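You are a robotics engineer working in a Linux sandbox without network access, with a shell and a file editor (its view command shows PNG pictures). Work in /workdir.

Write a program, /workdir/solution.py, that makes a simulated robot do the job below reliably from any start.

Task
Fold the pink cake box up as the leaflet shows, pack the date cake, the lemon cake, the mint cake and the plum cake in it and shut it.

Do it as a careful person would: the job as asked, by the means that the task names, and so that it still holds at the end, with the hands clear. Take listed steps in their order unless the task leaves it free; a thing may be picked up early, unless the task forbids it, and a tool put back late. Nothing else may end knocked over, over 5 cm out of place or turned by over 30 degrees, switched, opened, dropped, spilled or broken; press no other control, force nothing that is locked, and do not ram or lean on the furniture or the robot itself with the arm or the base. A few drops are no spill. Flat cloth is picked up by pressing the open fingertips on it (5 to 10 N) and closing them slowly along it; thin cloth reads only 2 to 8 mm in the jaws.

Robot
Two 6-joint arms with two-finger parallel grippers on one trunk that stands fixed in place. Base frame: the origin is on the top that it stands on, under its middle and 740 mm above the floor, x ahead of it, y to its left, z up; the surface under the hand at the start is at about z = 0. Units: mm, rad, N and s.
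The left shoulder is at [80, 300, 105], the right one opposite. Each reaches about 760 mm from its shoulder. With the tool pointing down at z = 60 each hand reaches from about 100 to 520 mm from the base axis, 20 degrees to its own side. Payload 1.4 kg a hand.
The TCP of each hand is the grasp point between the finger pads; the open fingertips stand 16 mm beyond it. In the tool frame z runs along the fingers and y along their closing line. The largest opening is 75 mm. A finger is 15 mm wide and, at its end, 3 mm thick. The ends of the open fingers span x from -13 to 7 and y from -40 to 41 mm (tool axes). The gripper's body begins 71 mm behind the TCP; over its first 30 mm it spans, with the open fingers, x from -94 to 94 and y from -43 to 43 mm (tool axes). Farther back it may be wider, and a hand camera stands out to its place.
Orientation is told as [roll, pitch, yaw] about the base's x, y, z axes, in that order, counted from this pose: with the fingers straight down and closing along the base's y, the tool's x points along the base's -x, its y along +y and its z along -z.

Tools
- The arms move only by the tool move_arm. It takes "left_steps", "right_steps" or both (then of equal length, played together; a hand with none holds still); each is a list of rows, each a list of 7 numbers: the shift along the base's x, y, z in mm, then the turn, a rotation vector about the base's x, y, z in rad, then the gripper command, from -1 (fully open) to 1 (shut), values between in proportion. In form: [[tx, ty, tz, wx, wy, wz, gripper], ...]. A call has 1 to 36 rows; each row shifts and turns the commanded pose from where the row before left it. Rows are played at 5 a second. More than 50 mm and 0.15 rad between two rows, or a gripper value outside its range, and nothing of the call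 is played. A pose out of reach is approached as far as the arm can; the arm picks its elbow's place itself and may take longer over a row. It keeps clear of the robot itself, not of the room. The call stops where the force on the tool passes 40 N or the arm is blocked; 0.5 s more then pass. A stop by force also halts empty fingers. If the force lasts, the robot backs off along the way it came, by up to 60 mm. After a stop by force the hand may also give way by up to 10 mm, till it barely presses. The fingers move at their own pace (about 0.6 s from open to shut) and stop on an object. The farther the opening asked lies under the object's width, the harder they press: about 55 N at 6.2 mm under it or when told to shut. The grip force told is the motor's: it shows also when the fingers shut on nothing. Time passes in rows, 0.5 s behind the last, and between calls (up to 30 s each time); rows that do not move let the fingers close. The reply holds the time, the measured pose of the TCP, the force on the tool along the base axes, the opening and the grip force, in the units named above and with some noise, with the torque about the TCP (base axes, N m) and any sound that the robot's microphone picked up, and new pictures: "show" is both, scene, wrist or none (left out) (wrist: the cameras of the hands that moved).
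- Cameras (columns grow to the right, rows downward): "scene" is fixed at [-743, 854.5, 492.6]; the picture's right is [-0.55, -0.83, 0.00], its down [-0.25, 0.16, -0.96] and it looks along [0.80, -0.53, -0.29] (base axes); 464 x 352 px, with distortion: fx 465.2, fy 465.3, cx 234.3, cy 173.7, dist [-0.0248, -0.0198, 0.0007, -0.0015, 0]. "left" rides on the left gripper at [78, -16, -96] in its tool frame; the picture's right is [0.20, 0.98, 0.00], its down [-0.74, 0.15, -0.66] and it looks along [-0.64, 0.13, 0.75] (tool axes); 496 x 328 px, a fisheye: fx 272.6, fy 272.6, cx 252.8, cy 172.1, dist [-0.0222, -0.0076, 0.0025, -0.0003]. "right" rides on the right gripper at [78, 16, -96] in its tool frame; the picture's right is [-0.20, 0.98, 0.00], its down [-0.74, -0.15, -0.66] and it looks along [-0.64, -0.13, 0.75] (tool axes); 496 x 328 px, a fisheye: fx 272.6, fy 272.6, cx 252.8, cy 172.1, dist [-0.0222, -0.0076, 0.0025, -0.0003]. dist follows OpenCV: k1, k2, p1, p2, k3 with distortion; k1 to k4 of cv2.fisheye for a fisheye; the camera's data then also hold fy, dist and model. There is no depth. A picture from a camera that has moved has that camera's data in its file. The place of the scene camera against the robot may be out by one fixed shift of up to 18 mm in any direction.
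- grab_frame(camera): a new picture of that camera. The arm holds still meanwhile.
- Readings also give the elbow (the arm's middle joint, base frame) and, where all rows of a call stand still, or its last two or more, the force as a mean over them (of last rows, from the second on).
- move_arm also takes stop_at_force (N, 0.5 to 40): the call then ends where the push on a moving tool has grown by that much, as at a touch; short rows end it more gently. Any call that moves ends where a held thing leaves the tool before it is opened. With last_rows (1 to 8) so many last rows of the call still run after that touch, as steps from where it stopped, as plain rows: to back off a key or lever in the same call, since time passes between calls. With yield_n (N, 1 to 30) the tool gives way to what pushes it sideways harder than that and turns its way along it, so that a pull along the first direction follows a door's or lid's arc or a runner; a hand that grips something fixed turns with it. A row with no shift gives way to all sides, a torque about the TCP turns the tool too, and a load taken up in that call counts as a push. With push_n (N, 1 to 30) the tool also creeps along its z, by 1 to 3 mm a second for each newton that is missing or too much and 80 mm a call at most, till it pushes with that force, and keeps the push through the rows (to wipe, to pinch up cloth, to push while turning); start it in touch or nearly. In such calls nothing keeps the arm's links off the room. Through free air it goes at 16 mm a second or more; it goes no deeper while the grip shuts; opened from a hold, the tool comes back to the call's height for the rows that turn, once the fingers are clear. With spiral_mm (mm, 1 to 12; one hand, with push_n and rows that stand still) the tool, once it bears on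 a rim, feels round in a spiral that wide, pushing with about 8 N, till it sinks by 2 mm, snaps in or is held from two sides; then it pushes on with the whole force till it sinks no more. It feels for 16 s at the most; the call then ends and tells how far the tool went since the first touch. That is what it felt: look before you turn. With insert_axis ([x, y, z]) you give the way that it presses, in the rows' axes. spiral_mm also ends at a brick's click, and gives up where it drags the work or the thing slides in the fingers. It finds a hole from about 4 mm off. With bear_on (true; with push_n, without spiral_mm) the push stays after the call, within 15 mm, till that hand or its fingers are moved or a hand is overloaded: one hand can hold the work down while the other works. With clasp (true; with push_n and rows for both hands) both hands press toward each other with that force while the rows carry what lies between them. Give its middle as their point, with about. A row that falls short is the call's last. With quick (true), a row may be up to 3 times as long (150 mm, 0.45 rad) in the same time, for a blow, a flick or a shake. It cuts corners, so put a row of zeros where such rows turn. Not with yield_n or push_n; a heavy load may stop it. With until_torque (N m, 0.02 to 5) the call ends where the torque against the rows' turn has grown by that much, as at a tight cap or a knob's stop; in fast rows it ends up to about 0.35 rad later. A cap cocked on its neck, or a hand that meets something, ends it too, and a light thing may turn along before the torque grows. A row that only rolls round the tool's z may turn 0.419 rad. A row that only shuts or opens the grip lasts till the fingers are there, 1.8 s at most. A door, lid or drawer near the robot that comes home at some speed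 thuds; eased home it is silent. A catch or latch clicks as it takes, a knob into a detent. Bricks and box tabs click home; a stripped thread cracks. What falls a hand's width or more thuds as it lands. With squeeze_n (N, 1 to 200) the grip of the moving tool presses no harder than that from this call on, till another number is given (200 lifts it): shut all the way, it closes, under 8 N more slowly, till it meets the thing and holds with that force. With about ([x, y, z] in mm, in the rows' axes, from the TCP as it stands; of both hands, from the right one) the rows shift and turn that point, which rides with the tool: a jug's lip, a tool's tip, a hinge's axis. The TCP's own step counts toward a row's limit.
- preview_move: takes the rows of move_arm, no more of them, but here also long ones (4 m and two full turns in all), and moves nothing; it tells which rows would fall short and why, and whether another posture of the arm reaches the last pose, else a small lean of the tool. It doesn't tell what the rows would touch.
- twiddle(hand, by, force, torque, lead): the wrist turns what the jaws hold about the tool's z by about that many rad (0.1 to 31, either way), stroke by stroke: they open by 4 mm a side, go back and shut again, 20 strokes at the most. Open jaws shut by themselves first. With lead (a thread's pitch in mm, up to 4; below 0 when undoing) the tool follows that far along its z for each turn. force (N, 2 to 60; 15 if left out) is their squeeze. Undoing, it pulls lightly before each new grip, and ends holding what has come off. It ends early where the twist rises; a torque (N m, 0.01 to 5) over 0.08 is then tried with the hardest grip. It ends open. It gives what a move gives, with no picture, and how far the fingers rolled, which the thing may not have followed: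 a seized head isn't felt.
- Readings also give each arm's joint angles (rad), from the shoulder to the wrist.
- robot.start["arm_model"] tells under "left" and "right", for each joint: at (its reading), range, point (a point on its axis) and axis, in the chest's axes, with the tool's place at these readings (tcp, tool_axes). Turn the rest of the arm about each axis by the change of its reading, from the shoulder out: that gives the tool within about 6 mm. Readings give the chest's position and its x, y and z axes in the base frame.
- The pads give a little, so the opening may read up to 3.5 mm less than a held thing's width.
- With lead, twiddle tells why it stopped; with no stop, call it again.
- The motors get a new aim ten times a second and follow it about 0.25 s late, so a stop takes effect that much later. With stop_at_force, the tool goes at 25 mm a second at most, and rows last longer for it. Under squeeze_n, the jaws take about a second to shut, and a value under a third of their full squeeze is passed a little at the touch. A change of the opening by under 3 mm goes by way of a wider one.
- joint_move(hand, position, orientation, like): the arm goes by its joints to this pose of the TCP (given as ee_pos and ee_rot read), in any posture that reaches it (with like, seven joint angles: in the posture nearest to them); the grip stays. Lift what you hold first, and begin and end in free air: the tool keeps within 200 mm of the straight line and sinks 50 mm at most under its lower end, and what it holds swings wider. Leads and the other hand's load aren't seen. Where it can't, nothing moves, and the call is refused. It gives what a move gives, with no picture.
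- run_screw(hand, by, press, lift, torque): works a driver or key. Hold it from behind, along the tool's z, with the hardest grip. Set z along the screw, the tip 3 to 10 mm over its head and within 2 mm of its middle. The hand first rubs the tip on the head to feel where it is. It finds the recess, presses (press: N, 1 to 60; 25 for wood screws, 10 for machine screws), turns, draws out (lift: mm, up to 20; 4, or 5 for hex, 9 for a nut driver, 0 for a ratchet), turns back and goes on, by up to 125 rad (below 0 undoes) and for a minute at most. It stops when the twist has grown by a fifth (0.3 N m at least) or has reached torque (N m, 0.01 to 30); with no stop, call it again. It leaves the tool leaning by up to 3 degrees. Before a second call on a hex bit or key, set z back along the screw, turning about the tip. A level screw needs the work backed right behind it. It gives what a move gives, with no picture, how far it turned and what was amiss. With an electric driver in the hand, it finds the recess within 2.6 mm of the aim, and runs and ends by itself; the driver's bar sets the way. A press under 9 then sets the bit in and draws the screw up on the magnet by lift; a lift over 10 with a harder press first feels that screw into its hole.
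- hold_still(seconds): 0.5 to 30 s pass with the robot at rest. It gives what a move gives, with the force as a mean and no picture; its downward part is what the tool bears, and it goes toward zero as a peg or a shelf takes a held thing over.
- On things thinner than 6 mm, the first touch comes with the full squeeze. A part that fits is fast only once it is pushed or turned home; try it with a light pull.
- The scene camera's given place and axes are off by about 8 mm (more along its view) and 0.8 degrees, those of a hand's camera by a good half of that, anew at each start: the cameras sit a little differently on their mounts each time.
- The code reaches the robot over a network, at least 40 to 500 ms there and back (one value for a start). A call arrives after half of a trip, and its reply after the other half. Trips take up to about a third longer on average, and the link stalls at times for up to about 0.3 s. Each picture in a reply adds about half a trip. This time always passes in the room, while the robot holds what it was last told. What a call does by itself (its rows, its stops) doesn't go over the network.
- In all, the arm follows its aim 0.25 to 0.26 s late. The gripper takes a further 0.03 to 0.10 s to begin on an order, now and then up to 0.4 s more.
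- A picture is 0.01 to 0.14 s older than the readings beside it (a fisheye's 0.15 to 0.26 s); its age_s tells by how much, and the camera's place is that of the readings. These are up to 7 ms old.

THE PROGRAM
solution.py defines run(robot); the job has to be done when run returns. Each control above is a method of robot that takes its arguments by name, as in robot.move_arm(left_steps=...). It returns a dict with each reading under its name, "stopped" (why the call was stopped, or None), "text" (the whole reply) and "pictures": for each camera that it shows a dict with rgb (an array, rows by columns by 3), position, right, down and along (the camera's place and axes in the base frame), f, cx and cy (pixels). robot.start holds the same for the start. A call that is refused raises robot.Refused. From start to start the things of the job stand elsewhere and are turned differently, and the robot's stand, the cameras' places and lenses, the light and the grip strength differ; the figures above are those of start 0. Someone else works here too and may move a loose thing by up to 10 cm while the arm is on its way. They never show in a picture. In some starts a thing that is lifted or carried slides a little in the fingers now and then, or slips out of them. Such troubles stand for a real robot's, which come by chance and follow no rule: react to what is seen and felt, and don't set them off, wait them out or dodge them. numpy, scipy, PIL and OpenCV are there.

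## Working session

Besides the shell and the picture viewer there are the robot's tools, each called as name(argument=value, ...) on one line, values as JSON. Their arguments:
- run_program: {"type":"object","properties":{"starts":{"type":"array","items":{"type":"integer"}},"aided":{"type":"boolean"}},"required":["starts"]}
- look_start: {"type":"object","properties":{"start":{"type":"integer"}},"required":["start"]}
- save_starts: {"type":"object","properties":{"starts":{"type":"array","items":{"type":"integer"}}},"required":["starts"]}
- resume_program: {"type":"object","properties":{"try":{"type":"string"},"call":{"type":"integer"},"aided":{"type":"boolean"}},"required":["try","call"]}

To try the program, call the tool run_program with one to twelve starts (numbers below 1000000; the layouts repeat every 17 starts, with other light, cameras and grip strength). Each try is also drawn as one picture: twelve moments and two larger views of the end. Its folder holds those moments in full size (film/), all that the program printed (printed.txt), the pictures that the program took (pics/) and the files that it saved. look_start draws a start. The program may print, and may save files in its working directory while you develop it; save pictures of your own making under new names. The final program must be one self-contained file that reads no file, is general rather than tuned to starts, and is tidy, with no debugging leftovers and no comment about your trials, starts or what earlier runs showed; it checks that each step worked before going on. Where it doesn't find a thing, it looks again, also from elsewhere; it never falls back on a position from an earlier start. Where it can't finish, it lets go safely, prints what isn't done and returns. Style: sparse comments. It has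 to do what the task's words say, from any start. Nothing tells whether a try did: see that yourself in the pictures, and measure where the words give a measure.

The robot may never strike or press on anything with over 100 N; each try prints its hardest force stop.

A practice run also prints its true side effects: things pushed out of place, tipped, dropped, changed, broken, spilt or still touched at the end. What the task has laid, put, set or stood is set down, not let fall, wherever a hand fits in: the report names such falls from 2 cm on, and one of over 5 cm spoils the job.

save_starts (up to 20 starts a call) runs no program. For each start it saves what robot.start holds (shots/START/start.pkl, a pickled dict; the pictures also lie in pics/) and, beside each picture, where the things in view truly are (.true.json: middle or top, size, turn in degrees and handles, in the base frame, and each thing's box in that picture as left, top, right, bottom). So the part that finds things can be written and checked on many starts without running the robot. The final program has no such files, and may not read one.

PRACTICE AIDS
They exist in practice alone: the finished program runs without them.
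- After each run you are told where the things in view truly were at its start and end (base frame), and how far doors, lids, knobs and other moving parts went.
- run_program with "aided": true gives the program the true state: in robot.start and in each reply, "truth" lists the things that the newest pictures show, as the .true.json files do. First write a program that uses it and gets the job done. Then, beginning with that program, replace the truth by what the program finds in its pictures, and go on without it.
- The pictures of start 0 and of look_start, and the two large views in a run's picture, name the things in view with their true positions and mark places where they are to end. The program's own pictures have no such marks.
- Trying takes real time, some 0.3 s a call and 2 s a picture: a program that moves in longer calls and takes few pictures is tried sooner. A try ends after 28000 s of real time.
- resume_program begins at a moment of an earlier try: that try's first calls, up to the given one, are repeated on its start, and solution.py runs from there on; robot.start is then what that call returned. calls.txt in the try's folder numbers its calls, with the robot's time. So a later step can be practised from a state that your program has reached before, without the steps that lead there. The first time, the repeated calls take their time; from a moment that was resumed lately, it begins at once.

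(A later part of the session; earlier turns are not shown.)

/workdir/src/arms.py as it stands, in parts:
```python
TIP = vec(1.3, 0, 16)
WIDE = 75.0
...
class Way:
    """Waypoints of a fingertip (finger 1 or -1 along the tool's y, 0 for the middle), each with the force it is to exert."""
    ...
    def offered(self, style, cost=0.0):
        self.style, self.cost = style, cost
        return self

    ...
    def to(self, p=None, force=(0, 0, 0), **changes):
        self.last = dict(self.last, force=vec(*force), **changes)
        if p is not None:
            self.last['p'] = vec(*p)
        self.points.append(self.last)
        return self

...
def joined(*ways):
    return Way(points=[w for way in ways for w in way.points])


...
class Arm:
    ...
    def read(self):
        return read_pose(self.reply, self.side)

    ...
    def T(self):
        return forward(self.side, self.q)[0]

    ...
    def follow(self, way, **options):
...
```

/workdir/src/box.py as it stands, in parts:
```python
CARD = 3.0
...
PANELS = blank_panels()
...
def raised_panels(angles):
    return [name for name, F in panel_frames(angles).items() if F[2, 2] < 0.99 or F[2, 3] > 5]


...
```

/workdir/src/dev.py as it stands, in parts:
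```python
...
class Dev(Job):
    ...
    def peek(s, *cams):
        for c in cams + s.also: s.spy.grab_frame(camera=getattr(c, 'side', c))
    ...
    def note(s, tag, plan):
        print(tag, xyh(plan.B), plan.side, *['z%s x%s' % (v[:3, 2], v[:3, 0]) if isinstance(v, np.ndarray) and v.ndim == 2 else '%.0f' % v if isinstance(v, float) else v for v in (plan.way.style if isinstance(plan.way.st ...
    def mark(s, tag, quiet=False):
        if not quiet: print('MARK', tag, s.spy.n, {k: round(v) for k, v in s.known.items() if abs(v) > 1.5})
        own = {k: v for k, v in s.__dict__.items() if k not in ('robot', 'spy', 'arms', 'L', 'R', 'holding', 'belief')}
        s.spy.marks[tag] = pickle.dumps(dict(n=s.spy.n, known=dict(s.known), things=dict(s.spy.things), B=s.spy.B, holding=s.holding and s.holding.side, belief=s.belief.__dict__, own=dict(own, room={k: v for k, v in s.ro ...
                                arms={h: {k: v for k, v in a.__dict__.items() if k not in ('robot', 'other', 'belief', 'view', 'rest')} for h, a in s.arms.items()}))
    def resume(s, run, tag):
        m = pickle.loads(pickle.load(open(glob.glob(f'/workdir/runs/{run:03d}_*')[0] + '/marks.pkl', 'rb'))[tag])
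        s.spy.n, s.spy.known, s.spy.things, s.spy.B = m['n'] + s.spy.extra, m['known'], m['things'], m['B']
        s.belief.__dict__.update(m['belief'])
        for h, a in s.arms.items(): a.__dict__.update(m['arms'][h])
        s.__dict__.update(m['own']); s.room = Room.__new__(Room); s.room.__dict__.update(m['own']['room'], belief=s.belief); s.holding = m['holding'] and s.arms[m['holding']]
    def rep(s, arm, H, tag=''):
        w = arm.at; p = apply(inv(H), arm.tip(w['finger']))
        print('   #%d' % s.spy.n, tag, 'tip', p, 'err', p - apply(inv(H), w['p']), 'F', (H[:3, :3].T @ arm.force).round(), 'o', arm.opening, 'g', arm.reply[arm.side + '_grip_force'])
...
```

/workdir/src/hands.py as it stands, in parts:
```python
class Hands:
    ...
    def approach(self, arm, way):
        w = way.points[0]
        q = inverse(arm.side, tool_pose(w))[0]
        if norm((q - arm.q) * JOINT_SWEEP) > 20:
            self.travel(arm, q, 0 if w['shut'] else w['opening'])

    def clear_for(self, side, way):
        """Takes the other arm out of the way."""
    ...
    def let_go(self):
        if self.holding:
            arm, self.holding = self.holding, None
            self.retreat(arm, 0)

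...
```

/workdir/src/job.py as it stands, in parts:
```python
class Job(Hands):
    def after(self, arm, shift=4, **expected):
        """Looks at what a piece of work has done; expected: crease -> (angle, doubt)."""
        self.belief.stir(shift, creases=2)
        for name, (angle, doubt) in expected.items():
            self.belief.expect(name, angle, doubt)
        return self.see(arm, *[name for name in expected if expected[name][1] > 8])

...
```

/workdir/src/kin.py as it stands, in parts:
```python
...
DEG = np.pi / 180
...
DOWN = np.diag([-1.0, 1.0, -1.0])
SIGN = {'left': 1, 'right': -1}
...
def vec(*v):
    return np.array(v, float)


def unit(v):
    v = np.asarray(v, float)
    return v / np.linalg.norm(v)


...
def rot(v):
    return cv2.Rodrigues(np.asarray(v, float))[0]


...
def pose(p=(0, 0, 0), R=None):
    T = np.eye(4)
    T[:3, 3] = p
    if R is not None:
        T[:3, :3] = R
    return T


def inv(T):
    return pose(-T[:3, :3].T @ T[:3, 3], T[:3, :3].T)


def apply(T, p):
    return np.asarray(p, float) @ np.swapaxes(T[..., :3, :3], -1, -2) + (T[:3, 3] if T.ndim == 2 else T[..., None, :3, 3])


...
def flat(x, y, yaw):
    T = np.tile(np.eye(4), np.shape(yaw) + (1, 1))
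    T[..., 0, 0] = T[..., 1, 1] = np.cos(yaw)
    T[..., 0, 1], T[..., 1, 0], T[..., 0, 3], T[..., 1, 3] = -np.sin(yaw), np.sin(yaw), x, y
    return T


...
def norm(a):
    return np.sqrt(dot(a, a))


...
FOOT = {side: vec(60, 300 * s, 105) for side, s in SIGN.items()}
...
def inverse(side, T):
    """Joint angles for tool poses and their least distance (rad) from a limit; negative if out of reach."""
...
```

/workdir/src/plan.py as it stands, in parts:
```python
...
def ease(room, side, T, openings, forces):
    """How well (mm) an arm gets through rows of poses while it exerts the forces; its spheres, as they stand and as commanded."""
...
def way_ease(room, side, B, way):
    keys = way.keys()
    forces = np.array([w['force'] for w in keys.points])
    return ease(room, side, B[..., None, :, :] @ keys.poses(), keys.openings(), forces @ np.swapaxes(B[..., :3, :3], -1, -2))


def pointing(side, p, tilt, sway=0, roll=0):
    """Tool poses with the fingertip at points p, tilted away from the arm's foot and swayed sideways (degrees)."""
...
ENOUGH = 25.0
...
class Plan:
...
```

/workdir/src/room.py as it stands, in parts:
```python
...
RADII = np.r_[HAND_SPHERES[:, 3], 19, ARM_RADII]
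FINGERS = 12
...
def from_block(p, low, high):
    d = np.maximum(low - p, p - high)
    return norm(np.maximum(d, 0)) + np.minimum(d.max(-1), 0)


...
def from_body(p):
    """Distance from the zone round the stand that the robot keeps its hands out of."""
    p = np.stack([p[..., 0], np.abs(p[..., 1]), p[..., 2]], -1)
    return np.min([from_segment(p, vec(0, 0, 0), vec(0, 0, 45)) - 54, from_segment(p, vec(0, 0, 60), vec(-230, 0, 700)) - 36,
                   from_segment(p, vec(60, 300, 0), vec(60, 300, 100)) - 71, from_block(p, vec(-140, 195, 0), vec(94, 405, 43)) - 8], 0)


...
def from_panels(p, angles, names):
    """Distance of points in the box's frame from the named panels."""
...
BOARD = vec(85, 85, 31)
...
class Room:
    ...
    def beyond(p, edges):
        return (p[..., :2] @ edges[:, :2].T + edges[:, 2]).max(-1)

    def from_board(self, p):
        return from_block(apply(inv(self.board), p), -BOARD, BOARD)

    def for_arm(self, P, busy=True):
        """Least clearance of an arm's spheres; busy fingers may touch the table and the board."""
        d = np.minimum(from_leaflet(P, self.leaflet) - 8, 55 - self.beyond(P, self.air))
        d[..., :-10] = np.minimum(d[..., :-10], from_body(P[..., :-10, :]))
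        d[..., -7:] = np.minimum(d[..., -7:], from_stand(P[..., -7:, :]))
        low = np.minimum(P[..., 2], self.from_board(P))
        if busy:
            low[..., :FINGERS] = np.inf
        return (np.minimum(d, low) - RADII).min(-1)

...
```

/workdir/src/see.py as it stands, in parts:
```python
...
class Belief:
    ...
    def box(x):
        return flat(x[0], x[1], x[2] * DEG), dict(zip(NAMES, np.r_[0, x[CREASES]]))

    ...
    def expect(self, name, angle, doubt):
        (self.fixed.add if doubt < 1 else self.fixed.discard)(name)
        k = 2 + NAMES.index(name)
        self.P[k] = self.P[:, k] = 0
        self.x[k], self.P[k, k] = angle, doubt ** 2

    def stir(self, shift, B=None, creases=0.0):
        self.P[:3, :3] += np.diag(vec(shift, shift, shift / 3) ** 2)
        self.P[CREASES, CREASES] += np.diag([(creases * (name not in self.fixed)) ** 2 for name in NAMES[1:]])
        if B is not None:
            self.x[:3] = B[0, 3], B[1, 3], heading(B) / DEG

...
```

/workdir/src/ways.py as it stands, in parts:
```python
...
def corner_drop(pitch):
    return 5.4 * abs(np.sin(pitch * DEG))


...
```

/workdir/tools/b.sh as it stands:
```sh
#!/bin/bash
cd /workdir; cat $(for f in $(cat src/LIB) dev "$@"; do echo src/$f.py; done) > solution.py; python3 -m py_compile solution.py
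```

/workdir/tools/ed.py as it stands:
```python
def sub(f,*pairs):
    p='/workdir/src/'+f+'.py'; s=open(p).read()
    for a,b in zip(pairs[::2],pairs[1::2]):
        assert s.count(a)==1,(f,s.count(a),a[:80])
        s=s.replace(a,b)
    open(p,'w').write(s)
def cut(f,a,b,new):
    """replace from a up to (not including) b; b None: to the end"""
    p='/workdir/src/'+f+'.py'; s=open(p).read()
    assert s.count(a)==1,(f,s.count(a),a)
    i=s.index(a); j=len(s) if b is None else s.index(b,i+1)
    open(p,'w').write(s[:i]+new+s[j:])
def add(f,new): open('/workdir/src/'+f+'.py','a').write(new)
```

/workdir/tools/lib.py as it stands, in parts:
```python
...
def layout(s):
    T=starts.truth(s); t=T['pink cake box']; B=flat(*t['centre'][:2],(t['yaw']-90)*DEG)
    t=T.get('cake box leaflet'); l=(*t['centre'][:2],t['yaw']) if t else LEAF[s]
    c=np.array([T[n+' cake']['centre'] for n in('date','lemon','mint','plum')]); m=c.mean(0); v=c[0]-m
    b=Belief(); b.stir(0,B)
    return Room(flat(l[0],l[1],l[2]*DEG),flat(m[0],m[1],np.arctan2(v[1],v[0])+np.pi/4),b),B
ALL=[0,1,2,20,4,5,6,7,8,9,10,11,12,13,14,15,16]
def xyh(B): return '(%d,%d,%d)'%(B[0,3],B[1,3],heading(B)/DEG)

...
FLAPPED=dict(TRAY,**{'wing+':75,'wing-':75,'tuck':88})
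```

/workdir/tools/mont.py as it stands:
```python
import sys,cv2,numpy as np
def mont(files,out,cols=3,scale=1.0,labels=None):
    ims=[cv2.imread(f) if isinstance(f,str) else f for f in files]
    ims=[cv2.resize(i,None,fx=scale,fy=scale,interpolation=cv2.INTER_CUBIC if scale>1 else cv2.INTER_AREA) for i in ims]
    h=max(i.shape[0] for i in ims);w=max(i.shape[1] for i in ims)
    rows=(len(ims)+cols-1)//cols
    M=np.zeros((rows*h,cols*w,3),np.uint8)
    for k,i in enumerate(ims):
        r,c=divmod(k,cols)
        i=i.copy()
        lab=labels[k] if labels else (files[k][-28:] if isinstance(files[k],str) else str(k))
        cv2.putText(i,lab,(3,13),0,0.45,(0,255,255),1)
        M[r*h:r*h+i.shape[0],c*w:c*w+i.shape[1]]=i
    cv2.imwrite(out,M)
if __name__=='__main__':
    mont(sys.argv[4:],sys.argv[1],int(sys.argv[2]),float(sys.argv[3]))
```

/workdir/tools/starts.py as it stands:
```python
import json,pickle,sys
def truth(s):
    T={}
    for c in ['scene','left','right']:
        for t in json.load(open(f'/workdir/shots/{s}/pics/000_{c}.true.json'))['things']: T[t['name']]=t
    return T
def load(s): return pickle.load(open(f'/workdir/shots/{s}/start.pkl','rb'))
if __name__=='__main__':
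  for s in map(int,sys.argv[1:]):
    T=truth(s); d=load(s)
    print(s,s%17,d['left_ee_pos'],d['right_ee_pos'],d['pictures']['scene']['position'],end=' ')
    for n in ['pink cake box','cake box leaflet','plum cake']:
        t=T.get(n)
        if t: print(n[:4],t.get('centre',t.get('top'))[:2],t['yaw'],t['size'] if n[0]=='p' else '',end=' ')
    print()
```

View /workdir/view/a.png

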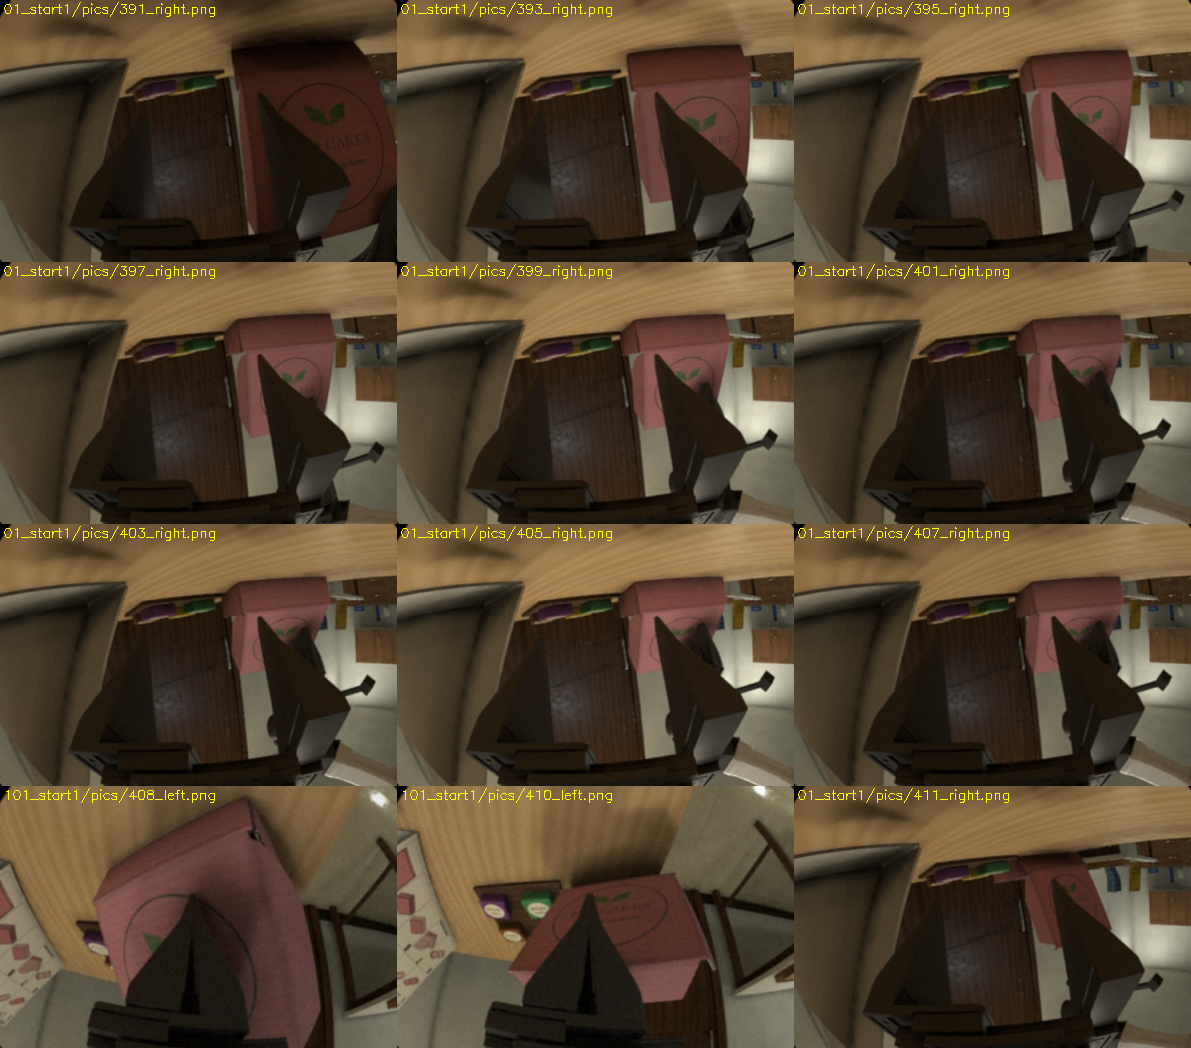

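```bash
cd /workdir && cat src/cam.py src/see.py
```

```text
class View:
    """One picture with its lens and the camera's place as read."""

    def __init__(self, pic):
        self.rgb = np.asarray(pic['rgb'])
        self.h, self.w = self.rgb.shape[:2]
        self.f = vec(pic['f'], pic.get('fy', pic['f']))
        self.c = vec(pic['cx'], pic['cy'])
        self.fisheye = pic.get('model') == 'fisheye'
        self.k = np.array(pic.get('dist', np.zeros(5)), float)
        u, _, vt = np.linalg.svd(np.column_stack([pic['right'], pic['down'], pic['along']]))
        self.T = pose(pic['position'], u @ vt)

    def _bend(self, x, y):
        k, r2 = self.k, x * x + y * y
        gain = 1 + r2 * (k[0] + r2 * (k[1] + r2 * k[4]))
        return (x * gain + 2 * k[2] * x * y + k[3] * (r2 + 2 * x * x),
                y * gain + k[2] * (r2 + 2 * y * y) + 2 * k[3] * x * y)

    def _gain(self, angle):
        k, a2 = self.k, angle * angle
        return 1 + a2 * (k[0] + a2 * (k[1] + a2 * (k[2] + a2 * k[3])))

    def pixels(self, p):
        """Pixels of points given in the camera's frame; far outside the picture where unseen."""
        x, y, z = np.moveaxis(np.asarray(p, float), -1, 0)
        r = np.hypot(x, y) + 1e-9
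        angle = np.arctan2(r, z)
        if self.fisheye:
            s = angle * self._gain(angle) / r
            uv = np.stack([x * s, y * s], -1)
        else:
            z = np.maximum(z, 1e-3)
            uv = np.stack(self._bend(x / z, y / z), -1)
        return np.where((angle < (1.5 if self.fisheye else 0.95))[..., None], uv * self.f + self.c, -1e4)

    def project(self, p, T=None):
        return self.pixels(apply(inv(self.T if T is None else T), p))

    def rays(self, uv):
        u, v = np.moveaxis((np.asarray(uv, float) - self.c) / self.f, -1, 0)
        if self.fisheye:
            angle = r = np.hypot(u, v) + 1e-9
            for _ in range(5):
                angle = r / self._gain(angle)
            return np.stack([u / r * np.sin(angle), v / r * np.sin(angle), np.cos(angle)], -1)
        x, y = u, v
        for _ in range(5):
            bx, by = self._bend(x, y)
            x, y = x + u - bx, y + v - by
        d = np.stack([x, y, np.ones_like(x)], -1)
        return d / np.linalg.norm(d, axis=-1, keepdims=True)

    def on_level(self, uv, z, T=None):
        T = self.T if T is None else T
        d = self.rays(uv) @ T[:3, :3].T
        return T[:3, 3] + d * ((z - T[2, 3]) / np.minimum(d[..., 2:], -1e-3))

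    def inside(self, uv, rim=2):
        return (uv[..., 0] > rim) & (uv[..., 0] < self.w - 1 - rim) & (uv[..., 1] > rim) & (uv[..., 1] < self.h - 1 - rim)


def sample(image, uv):
    grid = np.asarray(uv, np.float32)
    out = cv2.remap(image, grid.reshape(len(grid), -1, 2), None, cv2.INTER_LINEAR)
    return out.reshape(grid.shape[:-1] + image.shape[2:])


NAMES = list(PANELS)
CARRIES = np.eye(len(NAMES), dtype=bool)
for _k, _name in enumerate(NAMES[1:], 1):
    CARRIES[:, _k] |= CARRIES[:, NAMES.index(PANELS[_name][0])]
BORDERS = np.array([np.resize(ConvexHull(outline).equations, (8, 3)) for *_, outline in PANELS.values()])
HINGE_POINTS = np.array([(*point, CARD / 2, 1) for _, point, _, _ in PANELS.values()])
HINGE_AXES = np.array([(out[1], -out[0], 0, 0) for _, _, out, _ in PANELS.values()], float)


def outline_samples(step=7):
    """Points along the panels' outlines: panel, place, outward direction and the panel that joins there (-1 at a cut edge)."""
    rows = []
    for k, (*_, outline) in enumerate(PANELS.values()):
        hull = ConvexHull(outline)
        for (a, b), normal in zip(hull.points[hull.simplices], hull.equations[:, :2]):
            n = int(norm(b - a) / step) + 1
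            for p in a + (np.arange(n)[:, None] + 0.5) / n * (b - a):
                gaps = (BORDERS @ vec(*p + 0.5 * normal, 1)).max(-1)
                tab = 4 * (p[0] > 185 and 29 < abs(p[1]) < 61)
                rows.append((k, (p[0] + tab, p[1], 0), (*normal, 0), gaps.argmin() if gaps.min() < 0 else -1))
    return [np.array(column) for column in zip(*rows)]


OWNER, SPOT, OUTWARD, JOINED = outline_samples()


def crossings(frames, eye, points, margin):
    """For each panel, how far (mm) behind each point the line of sight passes through it; nan if it does not."""
    R, origin = frames[:, :3, :3], frames[:, None, :3, 3]
    c, d = (eye - origin) @ R, (points - eye) @ R
    t = (CARD / 2 - c[..., 2]) / (d[..., 2] + 1e-9)
    slant = np.minimum(np.abs((d[..., :2] / (d[..., 2:] + 1e-9)) @ BORDERS[..., :2].transpose(0, 2, 1)), 12)
    gap = (c + t[..., None] * d)[..., :2] @ BORDERS[..., :2].transpose(0, 2, 1) + BORDERS[:, None, :, 2] - margin * slant
    return np.where((gap.max(-1) < margin) & (t > 0), (t - 1) * norm(points - eye), np.nan)


class Edges:
    """The outline points that a camera at pose C can see."""

    def __init__(self, sight, C, B, angles):
        self.frames = B @ np.array(list(panel_frames(angles).values())[1:])
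        R, origin, eye, cut = self.frames[OWNER, :3, :3], self.frames[OWNER, :3, 3], C[:3, 3], JOINED < 0
        up, out = R[:, :, 2], dot(R, OUTWARD[:, None])
        inner = (dot(eye - origin, up) > CARD / 2)[:, None]
        p = dot(R, SPOT[:, None]) + origin + inner * CARD * (up - ~cut[:, None] * out / 2)
        across = (1 - 2 * inner) * CARD * up
        uv, ahead, beyond, under = sight.view.project(np.array([p, p + np.cross(up, out), p + out, p + across]), C)
        normal, bare = (ahead - uv)[:, ::-1] * (1, -1), cut & (dot(eye - p, out) > 0) & (p[:, 2] > 7)
        normal *= (np.sign(dot(normal, np.where(bare[:, None], under, beyond) - uv)) / (norm(normal) + 1e-9))[:, None]
        broad, strip = dot(normal, beyond - uv) > 0.12, bare & (dot(normal, under - uv) > 1.8)
        fold = dot(up, self.frames[JOINED, :3, 2]) < 0.8
        keep = np.flatnonzero(sight.shows(uv, norm(p - eye)) & (broad | strip) & (cut | fold))
        other = np.arange(len(NAMES))[:, None] != OWNER
        keep = keep[~((crossings(self.frames, eye, (p - 2.5 * out * ~strip[:, None])[keep], 1.2) < -0.5) & other[:, keep]).any(0)]
        past = p + np.where(strip[:, None], 1.7 * across, 3.5 * out)
        backed = ((crossings(self.frames, eye, past[keep], 0.8) > -9) & other[:, keep]).any(0)
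        near, far = backed | broad[keep], keep[backed & strip[keep]]
        self.sure = np.r_[(~backed | strip[keep])[near], strip[far]]
        near = keep[near]
        self.owner, self.weight = OWNER[np.r_[near, far]], np.minimum(norm(ahead - uv), 1)[np.r_[near, far]]
        self.p, self.uv, self.normal = np.r_[p[near], (p + across)[far]], np.r_[uv[near], under[far]], np.r_[normal[near], -normal[far]]


# A finger's outline in the tool's frame, y counted from its pad: the edges that the camera sees, then its root and rail
FINGER = np.array([(5.8, 0, 16), (6.6, 2.6, 16), (6.6, 7.4, -11.3), (6.8, 22.2, -47), (-59.7, 2.9, -45), (-4, -0.7, 16), (7, 24, -59), (-70, 24, -60), (-70, 2, -60)])
RAIL = np.array([(-27, y, -63) for y in range(-90, 91, 30)] + [(-27, y, -110) for y in range(90, -91, -30)], float)


def finger_outlines(opening):
    return [(FINGER + Y * opening / 2) * (1, f, 1) for f in (1, -1)]


def camera_seat(views, mount):
    """Where a hand's camera truly sits, told by its open fingers, and how plainly they show."""
    grey = cv2.GaussianBlur(np.mean([view.rgb.mean(-1) for view in views], 0).astype(np.float32), (0, 0), 0.8)
    lines = [(F[k], F[k + 1], f, n) for F, f in zip(finger_outlines(WIDE), (1, -1)) for k, n in ((0, 3), (1, 9), (2, 8), (4, 8))]
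    p = np.vstack([np.linspace(a, b, n + 2)[1:-1] for a, b, _, n in lines])
    along = np.vstack([np.tile(f * unit(b - a), (n, 1)) for a, b, f, n in lines])
    normal = (views[0].project(p + along, mount) - views[0].project(p, mount))[:, ::-1] * (1, -1)

    def contrast(x, width):
        uv = views[0].project(p + x[:, None, :3] + np.cross(x[:, None, 3:], p), mount)
        outer, inner = (sample(grey, uv + s * (1.5 + 5 * width) * normal / norm(normal)[:, None]) for s in (1, -1))
        return np.tanh((outer - inner) / grey.mean() * 1.5).mean(-1) - 15 * dot(x[:, 3:], x[:, 3:])

    x, plain = climb(contrast, np.zeros(6), (5, 4, 7, 0.006, 0.006, 0.006), 10, 2000, 30)
    return inv(pose(x[:3], rot(x[3:]))) @ mount, plain


class Sight:
    """A hand camera's picture made ready for finding things: its pinkness, and how far it sees past the robot."""

    def __init__(self, view, side, q, seat, opening, balls):
        self.view, self.side, self.q, self.seat = view, side, q, seat
        self.rgb = cv2.GaussianBlur(view.rgb.astype(np.float32), (0, 0), 1.0)
        self.pink = np.log(self.rgb + 6) @ np.float32([1, -1.6, 0.6])
        rays = view.rays(np.stack(np.meshgrid(np.arange(2, view.w + 2, 4), np.arange(2, view.h + 2, 4)), -1))
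        ahead = rays @ balls[:, :3].T
        hit = (ahead > 0) & (dot(balls[:, :3], balls[:, :3]) - ahead ** 2 < (balls[:, 3] + 3) ** 2)
        self.range = np.where(hit, ahead - balls[:, 3], 1e4).min(-1).astype(np.float32)
        for points in *finger_outlines(opening), RAIL:
            hull = cv2.convexHull(np.round(view.project(points, seat) / 4 - 0.5).astype(np.int32))
            cv2.polylines(cv2.fillConvexPoly(self.range, hull, 0), [hull], True, 0, 2)

    def shows(self, uv, distance):
        u, v = np.moveaxis(np.clip(uv, 0, (self.view.w - 1, self.view.h - 1)).astype(int) // 4, -1, 0)
        return self.view.inside(uv, 4) & (self.range[v, u] > distance)

    def offsets(self, edges, reach):
        """How far along its normal each outline point finds its edge, and how plain (0 to 1) that is."""
        steps = np.arange(-reach - 3, reach + 4.0)
        line = edges.uv[:, None] + steps[:, None] * edges.normal[:, None]
        aside = edges.normal[:, None, ::-1] * (1.5, -1.5)
        level = sum(sample(self.pink, line + s * aside) for s in (-1, 0, 1)) / 3
        drop = (level[:, :-4] + level[:, 1:-3] - level[:, 3:-1] - level[:, 4:]) / 2
        drop = np.where(edges.sure[:, None], drop, np.abs(drop))
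        peak = (drop[:, 1:-1] >= np.maximum(drop[:, :-2], drop[:, 2:])) & self.shows(line[:, 3:-3], 1)
        plain = peak * np.clip((drop[:, 1:-1] - 0.04) / 0.08, 0, 1)
        i, k = np.arange(len(line)), ((plain + peak * drop[:, 1:-1]) / (1 + (steps[3:-3] / reach) ** 2)).argmax(1)
        a, b, c = drop[i, k], drop[i, k + 1], drop[i, k + 2]
        return steps[k + 3] + np.clip(0.5 * (c - a) / np.maximum(2 * b - a - c, 1e-4), -1, 1), plain[i, k]


CREASES = slice(3, 2 + len(NAMES))
JOINTS = {side: slice(CREASES.stop + 12 * i, CREASES.stop + 12 * (i + 1)) for i, side in enumerate(SIGN)}
FOUND = 0.62
JOINT_OFFSET, JOINT_PLAY = vec(0.7, 1.4, 1.4, 2.2, 1.8, 1.8), vec(0.2, 0.12, 0.15, 0.25, 0.25, 0.3)


class Belief:
    """A Kalman filter over the box's place, its creases' angles and each arm's lasting and passing joint offsets (mm, degrees)."""

    def __init__(self):
        self.x = np.zeros(JOINTS['right'].stop)
        self.P = np.diag(np.r_[40, 40, 10, np.full(len(NAMES) - 1, 0.3), np.tile(np.r_[JOINT_OFFSET, JOINT_PLAY], 2)] ** 2)
        self.postures, self.fixed = dict.fromkeys(SIGN, np.zeros(6)), set(NAMES)

    @staticmethod
    def box(x):
        return flat(x[0], x[1], x[2] * DEG), dict(zip(NAMES, np.r_[0, x[CREASES]]))

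    def offsets(self, side, x=None):
        return (self.x if x is None else x)[JOINTS[side]].reshape(2, 6).sum(0) * DEG

    def doubt(self, name):
        return np.sqrt(np.diag(self.P)[2 + NAMES.index(name)])

    def expect(self, name, angle, doubt):
        (self.fixed.add if doubt < 1 else self.fixed.discard)(name)
        k = 2 + NAMES.index(name)
        self.P[k] = self.P[:, k] = 0
        self.x[k], self.P[k, k] = angle, doubt ** 2

    def stir(self, shift, B=None, creases=0.0):
        self.P[:3, :3] += np.diag(vec(shift, shift, shift / 3) ** 2)
        self.P[CREASES, CREASES] += np.diag([(creases * (name not in self.fixed)) ** 2 for name in NAMES[1:]])
        if B is not None:
            self.x[:3] = B[0, 3], B[1, 3], heading(B) / DEG

    def touch(self, side, q, tip, height):
        """A fingertip that was believed at tip is known to be at this height."""
        self.moved(side, q)
        J = np.zeros(len(self.x))
        J[JOINTS[side]] = np.tile(jacobian(side, q, tip)[:, 2] * DEG, 2)
        gain = self.P @ J / (J @ self.P @ J + 0.5)
        self.x, self.P = self.x + gain * (height - tip[2]), self.P - np.outer(gain, J @ self.P)

    def moved(self, side, q):
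        play = np.arange(len(self.x))[JOINTS[side]][6:]
        fade = np.ones(len(self.x))
        fade[play] = 0.7 * np.exp(-norm(q - self.postures[side]))
        self.x, self.P, self.postures[side] = self.x * fade, self.P * fade * fade[:, None], q
        self.P[play, play] += (1 - fade[play] ** 2) * JOINT_PLAY ** 2

    def slopes(self, sight, x):
        """The edges in view, and how they move across the picture with each part of the state."""
        T, points, axes = forward(sight.side, sight.q + self.offsets(sight.side, x))
        edges = Edges(sight, T @ sight.seat, *self.box(x))
        slope = dot(sight.view.project(edges.p + 0.1 * np.eye(3)[:, None], T @ sight.seat) - edges.uv, edges.normal).T / 0.1
        points = np.vstack([dot(edges.frames, HINGE_POINTS[:, None])[:, :3], points])
        axes = np.vstack([Z, dot(edges.frames, HINGE_AXES[:, None])[1:, :3], -axes])
        swing = (np.cross(edges.p, slope) @ axes.T + slope @ np.cross(points, axes).T) * DEG
        J = np.zeros((len(slope), len(x)))
        J[:, :CREASES.stop] = np.hstack([slope[:, :2], swing[:, :-6] * CARRIES.T[edges.owner]])
        J[:, JOINTS[sight.side]] = np.tile(swing[:, -6:], 2)
        return edges, J

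    def haze(self, sight, names, P=None):
        """The doubt about the hand's place over the box and about the named creases; under 1 is good enough."""
        P = self.P if P is None else P
        tip, J = apply(forward(sight.side, sight.q)[0], TIP), np.zeros((3, len(self.x)))
        J[:, :3] = -np.column_stack([X, Y, np.cross(Z, tip - self.x[:3]) * DEG])
        J[:, JOINTS[sight.side]] = np.tile(jacobian(sight.side, sight.q, tip)[:, :3].T * DEG, 2)
        return np.sqrt(max([np.trace(J @ P @ J.T) / 16] + [np.diag(P)[2 + NAMES.index(name)] / 16 for name in names]))

    def promise(self, sight, names):
        edges, J = self.slopes(sight, self.x)
        return self.haze(sight, names, np.linalg.inv(np.linalg.inv(self.P) + J.T @ (J * 0.2 * (edges.weight * edges.sure)[:, None])))

    def refine(self, sight, x, firmness, reaches):
        """Gauss-Newton from x: the state, its information, its score and the share of the sure outline that was found."""
        for reach in reaches:
            edges, J = self.slopes(sight, x)
            if len(J) < 4 or x[CREASES].max() > 140:
                return x, firmness, -99.0, 0.0
            miss, plain = sight.offsets(edges, reach)
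            step = np.zeros(len(x))
            for scale in reach, reach / 2, reach / 3:
                w = plain * edges.weight * np.where(edges.sure, 0.5, 0.12) / (1 + ((miss - J @ step) / max(scale, 1.5)) ** 2) ** 2
                H = J.T @ (J * w[:, None]) + firmness
                step = np.linalg.solve(H, J.T @ (w * miss) - firmness @ (x - self.x))
            x = x + step
        found = plain * np.exp(-0.5 * (miss / 1.5) ** 2)
        score = np.where(edges.sure, 1.7 * found - 0.7, 0.6 * found - 0.15) @ edges.weight - (x - self.x) @ firmness @ (x - self.x) / 3
        return x, H, score, (found * edges.sure) @ edges.weight / (edges.sure @ edges.weight + 4)

    def update(self, sight):
        """Fits the box to a picture from many starts; returns the share of its outline that was found."""
        self.moved(sight.side, sight.q)
        firmness, doubt, rng = np.linalg.inv(self.P), np.sqrt(np.diag(self.P)), np.random.default_rng(0)
        fits = [self.refine(sight, self.x, firmness, (20, 10, 5, 3))]
        for _ in range(1 + (doubt[CREASES].max() > 5)):
            starts = np.tile(max(fits, key=lambda fit: fit[2])[0], (int(min(4 + doubt[0] ** 2 / 12, 150)), 1))
            starts[:, :3] = self.x[:3] + rng.normal(size=(len(starts), 3)) * (doubt[:3] + (3, 3, 1))
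            fits += [self.refine(sight, x, firmness, (30, 20, 10, 5, 3)) for x in starts]
            for k in np.flatnonzero(doubt[CREASES] > 5) + CREASES.start:
                best = max(fits, key=lambda fit: fit[2])[0]
                for angle in np.arange(max(self.x[k] - 3 * doubt[k], min(self.x[k] - 10, 0)), min(self.x[k] + 3 * doubt[k], 130), 9):
                    fits.append(self.refine(sight, np.r_[best[:k], angle, best[k + 1:]], firmness, (10, 5, 3)))
        scores = np.array([fit[2] for fit in fits])
        x, H, _, share = self.refine(sight, fits[scores.argmax()][0], firmness, (3, 3))
        if share >= FOUND:
            rivals = np.average([(fit[0] - x) ** 2 for fit in fits], 0, np.exp((scores - scores.max()) / 1.2))
            self.x, self.P = x, np.linalg.inv(H) + np.diag(rivals * (np.arange(len(x)) < CREASES.stop))
        self.share = share
        return share
```

```bash
cd /workdir && cat > /tmp/a.py <<'EOF'
exec(open('/workdir/tools/lib.py').read())
for s in ALL:
    room,B=layout(s); T=starts.truth(s); out=[]
    for n in 'date','lemon','mint','plum':
        c=T[n+' cake']; p=vec(*c['centre'][:2],13); res=None
        side=min(SIGN,key=lambda h:norm(p-FOOT[h])); d=(p-FOOT[side])[:2]; az=np.arctan2(d[1],d[0])
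        rel=(c['yaw']-az/DEG+45)%90-45
        for t in range(0,61,3):
            R=rot(az*Z+rel*DEG*Z)@rot(-t*DEG*Y)@DOWN
            q,reach=inverse(side,pose(p-R@TIP,R))
            if reach>0.08: res=t;break
        out.append('%s %d rel%d t%s'%(side[0],norm(d),rel,res))
    print(s,xyh(B),xyh(room.board),xyh(room.leaflet),' | '.join(out))
EOF
python3 /tmp/a.py
```

```text
0 (216,151,24) (518,201,130) (375,-181,167) l 464 rel-41 t3 | l 406 rel-36 t0 | l 481 rel-26 t6 | l 532 rel43 t21
1 (316,192,13) (622,148,9) (601,-169,166) l 642 rel31 t45 | l 607 rel19 t36 | l 522 rel26 t15 | l 562 rel23 t27
2 (257,213,5) (650,124,138) (503,-147,176) l 596 rel-27 t33 | l 556 rel-23 t24 | l 640 rel-16 t42 | l 675 rel-35 t57
20 (346,-94,-54) (581,-353,-166) (311,-592,129) r 467 rel20 t3 | r 500 rel26 t12 | r 582 rel26 t30 | r 555 rel5 t24
4 (244,221,23) (574,83,90) (605,-155,177) l 584 rel21 t30 | l 499 rel20 t12 | l 537 rel33 t21 | l 617 rel17 t36
5 (365,193,-29) (664,182,-139) (539,-149,177) l 552 rel-33 t24 | l 626 rel-32 t42 | l 679 rel-34 t57 | l 611 rel38 t42
6 (332,180,-14) (637,198,70) (560,-160,175) l 639 rel-9 t42 | l 551 rel-15 t21 | l 535 rel-2 t18 | l 624 rel-13 t39
7 (223,171,-4) (621,116,149) (639,-145,-179) l 558 rel-13 t24 | l 538 rel-8 t18 | l 626 rel-2 t39 | l 644 rel-22 t45
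8 (260,208,22) (606,180,132) (506,-169,169) l 551 rel-37 t24 | l 496 rel-33 t9 | l 573 rel-24 t27 | l 622 rel-43 t48
9 (318,141,5) (608,108,-7) (535,-162,174) l 634 rel19 t42 | l 618 rel7 t36 | l 528 rel12 t18 | l 548 rel9 t21
10 (259,211,31) (621,164,144) (446,-161,176) l 554 rel-23 t24 | l 518 rel-18 t15 | l 605 rel-11 t33 | l 636 rel-31 t45
11 (267,225,11) (681,179,-16) (533,-152,-170) l 675 rel3 t48 | l 682 rel-8 t51 | l 593 rel-5 t30 | l 584 rel-9 t30
12 (307,170,-37) (623,255,162) (559,-163,174) l 534 rel-14 t18 | l 512 rel-8 t15 | l 601 rel-3 t33 | l 620 rel-23 t39
13 (282,-128,-64) (578,-474,93) (330,-560,125) r 574 rel20 t27 | r 488 rel19 t9 | r 526 rel32 t18 | r 605 rel16 t33
14 (296,135,37) (675,219,67) (608,-163,-170) l 676 rel-14 t51 | l 591 rel-20 t33 | l 565 rel-8 t24 | l 654 rel-18 t45
15 (299,209,9) (735,224,92) (600,-160,175) l 718 rel9 t60 | l 628 rel6 t39 | l 643 rel18 t42 | l 731 rel4 tNone
16 (359,147,12) (727,123,127) (597,-164,173) l 684 rel-38 tNone | l 627 rel-36 t45 | l 701 rel-27 t60 | l 753 rel44 tNone
```

```bash
cd /workdir && sed -n 1,58p src/kin.py && cat > src/cakes.py <<'EOF'


CAKE = vec(26, 26, 22)
SLOTS = np.array([pose((x - 3, y, CARD)) for x in (34, -34) for y in (34, -34)])
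TILTS = vec(0, 12, 22, 30, 36, 41, 46)
GRASPS = np.array([[flat(0, 0, k * np.pi / 2) @ pose((tilt / 7, 0, 7 + corner_drop(tilt)), rot(-tilt * DEG * Y) @ DOWN) @ pose(-TIP)
                    for k in range(4)] for tilt in TILTS])


def from_cakes(p, cakes):
    return np.min([from_block(apply(inv(C), p), -CAKE, CAKE) for C in cakes], 0)


def best_grasps(room, side, places, others):
    """For each place of a cake and each tilt: how easy the best grasp is, and the tool's pose in it."""
    B, angles = room.belief.box(room.belief.x)
    T = places[:, None, None] @ GRASPS
    margin, P = ease(room, side, np.stack([T, pose(62 * Z) @ T], -3), 56, 0 * Z)
    P = P[..., 0, :, :]
    gaps = np.minimum(from_panels(apply(inv(B), P), angles, raised_panels(angles)), from_cakes(P, others)) - RADII
    gaps[..., :FINGERS] += 18
    margin = np.minimum(np.minimum(margin, gaps.min((-1, -2))), ENOUGH)
    return margin.max(-1), np.take_along_axis(T, margin.argmax(-1)[..., None, None, None], 2)[:, :, 0]


def free_spots(room, others):
    """Places on the table where a cake can be set down for a new grasp."""
    B, angles = room.belief.box(room.belief.x)
    spots = B @ np.array([pose((x, y, 0)) for x in range(-240, 241, 30) for y in range(-240, 241, 30)])
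    p = spots[:, :3, 3]
    gaps = [from_panels(apply(inv(B), p), angles, PANELS), from_cakes(p, others), room.from_board(p), from_body(p), 25 - room.beyond(p, room.table)]
    return spots[np.min(gaps, 0) > 55]


def plan_carry(room, C, places, others, worth=0.0):
    """The arm, the place and the two tool poses with which a cake is best carried to one of the places; None if there are none."""
    best, top = None, -np.inf
    for side in SIGN:
        (here, picks), (there, drops) = (best_grasps(room, side, spots, others) for spots in (C[None], places))
        margin = np.minimum(here, there)
        scores = np.where(margin > 5, np.minimum(margin, 18) - TILTS / 10 + np.reshape(worth, (-1, 1)), -np.inf)
        k, tilt = np.unravel_index(scores.argmax(), scores.shape)
        if scores[k, tilt] > top:
            best, top = (side, places[k], picks[0, tilt], drops[k, tilt]), scores[k, tilt]
    return best
EOF
echo "kin cam box arms room see plan ways cakes hands job" > src/LIB
python3 - <<'EOF'
exec(open('/workdir/tools/ed.py').read())
sub('room','''    def from_board(self, p):
        return from_block(apply(inv(self.board), p), -BOARD, BOARD)''','''    def from_board(self, p, top=31):
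        return from_block(apply(inv(self.board), p), -BOARD, vec(*BOARD[:2], top))''',
"self.from_board(P))","self.from_board(P, 9 if busy else 31))")
EOF
cat > /tmp/a.py <<'EOF'
exec(open('/workdir/tools/lib.py').read())
for s in ALL:
    room,B=layout(s); T=starts.truth(s); out=[]
    if s==1: B=flat(381,206,50*DEG)
    room.belief.stir(0,B)
    for k,v in dict(FLAPPED,back=45,lid=17).items():
        if k!='base': room.belief.expect(k,v,1)
    cakes={n:pose(9*Z)@flat(*T[n+' cake']['centre'][:2],T[n+' cake']['yaw']*DEG) for n in('date','lemon','mint','plum')}
    t0=time.time()
    for n in sorted(cakes,key=lambda n:min(norm(cakes[n][:3,3]-f) for f in FOOT.values())):
        others=[c for k,c in cakes.items() if k!=n]
        slots=B@SLOTS; slots=slots[from_cakes(slots[:,:3,3],others)>20]
        p=plan_carry(room,cakes[n],slots,others)
        if p: out.append('%s t%d'%(p[0][0],np.arccos(-p[2][2,2])/DEG+.5)); cakes[n]=p[1]; continue
        sp=free_spots(room,others); p=plan_carry(room,cakes[n],sp,others)
        out.append('stage%d'%len(sp) if p else 'PULL'); cakes[n]=slots[0]
    print(s,xyh(B),out,round(time.time()-t0,1))
EOF
python3 /tmp/a.py
```

```text
import re
import time
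from itertools import product

import numpy as np
import cv2
from scipy import ndimage
from scipy.optimize import least_squares
from scipy.spatial import ConvexHull
from scipy.spatial.transform import Rotation

DEG = np.pi / 180
X, Y, Z = np.eye(3)
DOWN = np.diag([-1.0, 1.0, -1.0])
SIGN = {'left': 1, 'right': -1}
OTHER = {'left': 'right', 'right': 'left'}


def vec(*v):
    return np.array(v, float)


def unit(v):
    v = np.asarray(v, float)
    return v / np.linalg.norm(v)


def wrap(a):
    return (a + np.pi) % (2 * np.pi) - np.pi


def rot(v):
    return cv2.Rodrigues(np.asarray(v, float))[0]


def rotvec(R):
    return Rotation.from_matrix(R).as_rotvec()


def pose(p=(0, 0, 0), R=None):
    T = np.eye(4)
    T[:3, 3] = p
    if R is not None:
        T[:3, :3] = R
    return T


def inv(T):
    return pose(-T[:3, :3].T @ T[:3, 3], T[:3, :3].T)


def apply(T, p):
    return np.asarray(p, float) @ np.swapaxes(T[..., :3, :3], -1, -2) + (T[:3, 3] if T.ndim == 2 else T[..., None, :3, 3])


def turn_about(point, v):
    R = rot(v)
    return pose(point - R @ point, R)
0 (216,151,24) ['l t0', 'l t22', 'l t22', 'stage68'] 0.5
1 (381,206,50) ['l t36', 'l t36', 'stage72', 'PULL'] 1.0
2 (257,213,5) ['PULL', 'PULL', 'PULL', 'PULL'] 2.1
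20 (346,-94,-54) ['r t12', 'r t22', 'r t30', 'stage94'] 0.7
4 (244,221,23) ['l t22', 'r t41', 'stage68', 'stage68'] 1.0
5 (365,193,-29) ['PULL', 'PULL', 'PULL', 'PULL'] 2.4
6 (332,180,-14) ['PULL', 'PULL', 'PULL', 'PULL'] 1.9
7 (223,171,-4) ['stage78', 'stage78', 'stage78', 'PULL'] 1.9
8 (260,208,22) ['l t22', 'stage81', 'stage81', 'PULL'] 1.5
9 (318,141,5) ['l t30', 'l t36', 'stage80', 'PULL'] 1.1
10 (259,211,31) ['l t22', 'stage82', 'stage82', 'PULL'] 1.7
11 (267,225,11) ['PULL', 'PULL', 'PULL', 'PULL'] 2.2
12 (307,170,-37) ['PULL', 'PULL', 'PULL', 'PULL'] 2.5
13 (282,-128,-64) ['r t22', 'r t46', 'stage81', 'PULL'] 1.0
14 (296,135,37) ['l t30', 'stage120', 'PULL', 'PULL'] 2.2
15 (299,209,9) ['PULL', 'PULL', 'PULL', 'PULL'] 2.5
16 (359,147,12) ['PULL', 'PULL', 'PULL', 'PULL'] 2.7
```

```bash
cd /workdir && cat >> src/cakes.py <<'EOF'


def plan_pull(room, C, others):
    """An arm and its way to draw a far cake nearer with the fingertips on its top."""
    side = min(SIGN, key=lambda side: norm(C[:3, 3] - FOOT[side]))
    top, home = apply(C, CAKE * Z), unit((FOOT[side] - C[:3, 3]) * (1, 1, 0))
    goal = apply(room.board, np.clip(apply(inv(room.board), top + 95 * home), -58, 58))
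    best = Plan()
    for tilt, roll in product((40, 50, 58, 64, 70), (0, 40, -40, 80, -80)):
        first, last = (pointing(side, p + 12 * home + 3 * Z, tilt, 0, roll) for p in (top, goal))
        way = Way(first[:3, :3]).to(apply(first, TIP) + 45 * Z).to(apply(first, TIP), speed=8).to(force=-5 * Z).to(force=-5 * Z)
        way.to(apply(last, TIP), 2 * home - 5 * Z, R=last[:3, :3]).to(force=-5 * Z).to().to(apply(last, TIP) + 45 * Z, speed=20)
        margin, P = way_ease(room, side, np.eye(4)[None], way)
        score = min(margin[0], 18, (from_cakes(P[0, :, 0], others) - RADII)[:, FINGERS:].min()) - tilt / 10 - abs(roll) / 40
        if score > best.score:
            best = Plan(score, C, side, way.offered((tilt, roll)))
    return best
EOF
cat >> src/job.py <<'EOF'

    def carry(self, side, place, pick, drop):
        arm, here, there = self.arms[side], apply(pick, TIP), apply(drop, TIP)
        take = Way(pick[:3, :3], WIDE).to(here + 62 * Z).to(here + 20 * Z).to(here, speed=8)
        put = Way(drop[:3, :3], 52).to(there + 70 * Z, shut=True).to(there + 25 * Z, speed=12).to(there, -2 * Z, speed=6)
        self.clear_for(side, joined(take, put))
        self.approach(arm, take)
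        self.peek(arm)
        arm.follow(take, squeeze_n=20)
        self.peek(arm)
        arm.follow(take[-1:].to(opening=52).to(shut=True).to().to().to().to().to().to(here + 62 * Z, speed=12))
        self.rep(arm, np.eye(4))
        self.approach(arm, put)
        self.peek(arm)
        arm.follow(put.to().to(shut=False, opening=59).to().to().to(there + 70 * Z, speed=12))
        self.peek(arm)
EOF
cat > src/t1.py <<'EOF'

def true_cakes(d):
    T = d.spy.things
    return {n: pose((T[n + ' cake']['centre'][2] - 11) * Z) @ flat(*T[n + ' cake']['centre'][:2], T[n + ' cake']['yaw'] * DEG) for n in ('date', 'lemon', 'mint', 'plum')}

def main(d):
    d.resume(100, 'back')
    d.let_go()
    for _ in range(9):
        cakes = true_cakes(d)
        print({n: (xyh(c), xyh(inv(d.spy.B) @ c), c[2, 3]) for n, c in cakes.items()})
        left = [n for n in cakes if np.abs(apply(inv(d.B), cakes[n][:3, 3])).max() > 70]
        if not left: break
        n = min(left, key=lambda n: min(norm(cakes[n][:3, 3] - f) for f in FOOT.values()))
        others = [c for k, c in cakes.items() if k != n]
        slots = d.B @ SLOTS; slots = slots[from_cakes(slots[:, :3, 3], others) > 20]
        p = plan_carry(d.room, cakes[n], slots, others)
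        if not p:
            sp = free_spots(d.room, others)
            p = plan_carry(d.room, cakes[n], sp, others, -np.abs(norm(sp[:, :3, 3] - FOOT['left']) - 400) / 10)
        if p:
            print(n, p[0], xyh(p[1]), np.arccos(-p[2][2, 2]) / DEG)
            d.carry(*p); d.after(d.arms[p[0]])
        else:
            p = plan_pull(d.room, cakes[n], others); d.note('pull', p)
            arm = d.arms[p.side]; d.approach(arm, p.way); arm.follow(p.way); d.peek(arm)
    d.mark('packed')
EOF
tools/b.sh t1
```

```text
(no output)
```

resume_program(try="100_start1", call=322, aided=true)

```text
start 1: the program ran to its end; ended at 1090 s after 64 calls; force stops 0; side effects: none; picture: runs/102_start1/film.png
truly, at the start (base frame, mm): pink cake box middle [316.0, 192.0, 2.0], turned 103.0 degrees; date cake middle [674.0, 112.0, 20.0], turned 104.0 degrees; pink cake box inside top [314.0, 192.0, 3.0], turned 103.0 degrees; lemon cake middle [659.0, 201.0, 20.0], turned 100.0 degrees; mint cake middle [570.0, 185.0, 20.0], turned 104.0 degrees; plum cake middle [585.0, 97.0, 20.0], turned 92.0 degrees; pink cake box right front ear middle [402.0, 320.0, 2.0], turned to -0.0 degrees (shut 90.0, open 0.0); pink cake box front wall middle [424.0, 217.0, 2.0], turned to -0.0 degrees (shut 90.0, open 0.0); pink cake box wall top middle [451.0, 223.0, 2.0], turned to -0.0 degrees (shut 90.0, open 0.0); pink cake box inner wall middle [477.0, 230.0, 2.0], turned to 0.0 degrees (shut 90.0, open 0.0); pink cake box right side middle [292.0, 295.0, 2.0], turned to 0.0 degrees (shut 90.0, open 0.0); pink cake box left front ear middle [449.0, 115.0, 2.0], turned to -0.0 degrees (shut 90.0, open 0.0); pink cake box right back ear middle [185.0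, 270.0, 2.0], turned to 0.0 degrees (shut 90.0, open 0.0); pink cake box left side middle [340.0, 89.0, 2.0], turned to 0.0 degrees (shut 90.0, open 0.0); cake box leaflet middle [601.0, -169.0, 133.0], turned 166.0 degrees; pink cake box back wall middle [208.0, 167.0, 2.0], turned to -0.0 degrees (shut 90.0, open 0.0)
truly, at the end (base frame, mm): pink cake box middle [381.0, 205.0, 2.0], turned 140.0 degrees; date cake middle [378.0, 155.0, 29.0], turned 51.0 degrees; pink cake box inside top [380.0, 204.0, 3.0], turned 140.0 degrees; lemon cake middle [420.0, 212.0, 14.0], turned -129.0 degrees; mint cake middle [370.0, 252.0, 14.0], turned 139.0 degrees; plum cake middle [325.0, 201.0, 14.0], turned 50.0 degrees; pink cake box left back ear middle [369.0, 105.0, 26.0], turned to 87.6 degrees (shut 90.0, open 0.0); pink cake box left side middle [444.0, 153.0, 26.0], turned to 89.0 degrees (shut 90.0, open 0.0); pink cake box lid flap middle [264.0, 64.0, 187.0], turned to 89.4 degrees (shut 90.0, open 0.0); pink cake box back wall middle [314.0, 125.0, 18.0], turned to 44.2 degrees (shut 90.0, open 0.0); pink cake box left lid wing middle [350.0, 41.0, 118.0], turned to 77.6 degrees (shut 90.0, open 0.0); pink cake box lid middle [278.0, 81.0, 106.0], turned to 16.8 degrees (shut 90.0, open 0.0); pink cake box right back ear middle [284.0, 175.0, 26.0], turned to 85.5 degrees (shut 90.0, open 0.0); pink cake box wall top middle [434.0, 270.0, 50.0], turned to 86.8 degrees (shut 90.0, open 0.0); pink cake box right side middle [317.0, 258.0, 26.0], turned to 89.0 degrees (shut 90.0, open 0.0); pink cake box inner wall middle [431.0, 267.0, 26.0], turned to 92.3 degrees (shut 90.0, open 0.0)
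truly, parts that move: pink cake box right front ear turns from 90 (shut) to 0 (open) degrees: -0 at the start, -0 to -0 on the way, -0 at the end; pink cake box front wall turns from 90 (shut) to 0 (open) degrees: -0 at the start, -0 to 89.4 on the way, 89.4 at the end; pink cake box wall top turns from 90 (shut) to 0 (open) degrees: -0 at the start, -0 to 86.8 on the way, 86.8 at the end; pink cake box inner wall turns from 90 (shut) to 0 (open) degrees: 0 at the start, 0 to 92.3 on the way, 92.3 at the end; pink cake box right side turns from 90 (shut) to 0 (open) degrees: 0 at the start, 0 to 89 on the way, 89 at the end; pink cake box left front ear turns from 90 (shut) to 0 (open) degrees: -0 at the start, -0 to 89.6 on the way, 89.6 at the end; pink cake box right back ear turns from 90 (shut) to 0 (open) degrees: 0 at the start, 0 to 94.3 on the way, 85.5 at the end; pink cake box left side turns from 90 (shut) to 0 (open) degrees: 0 at the start, 0 to 89.1 on the way, 89 at the end
```

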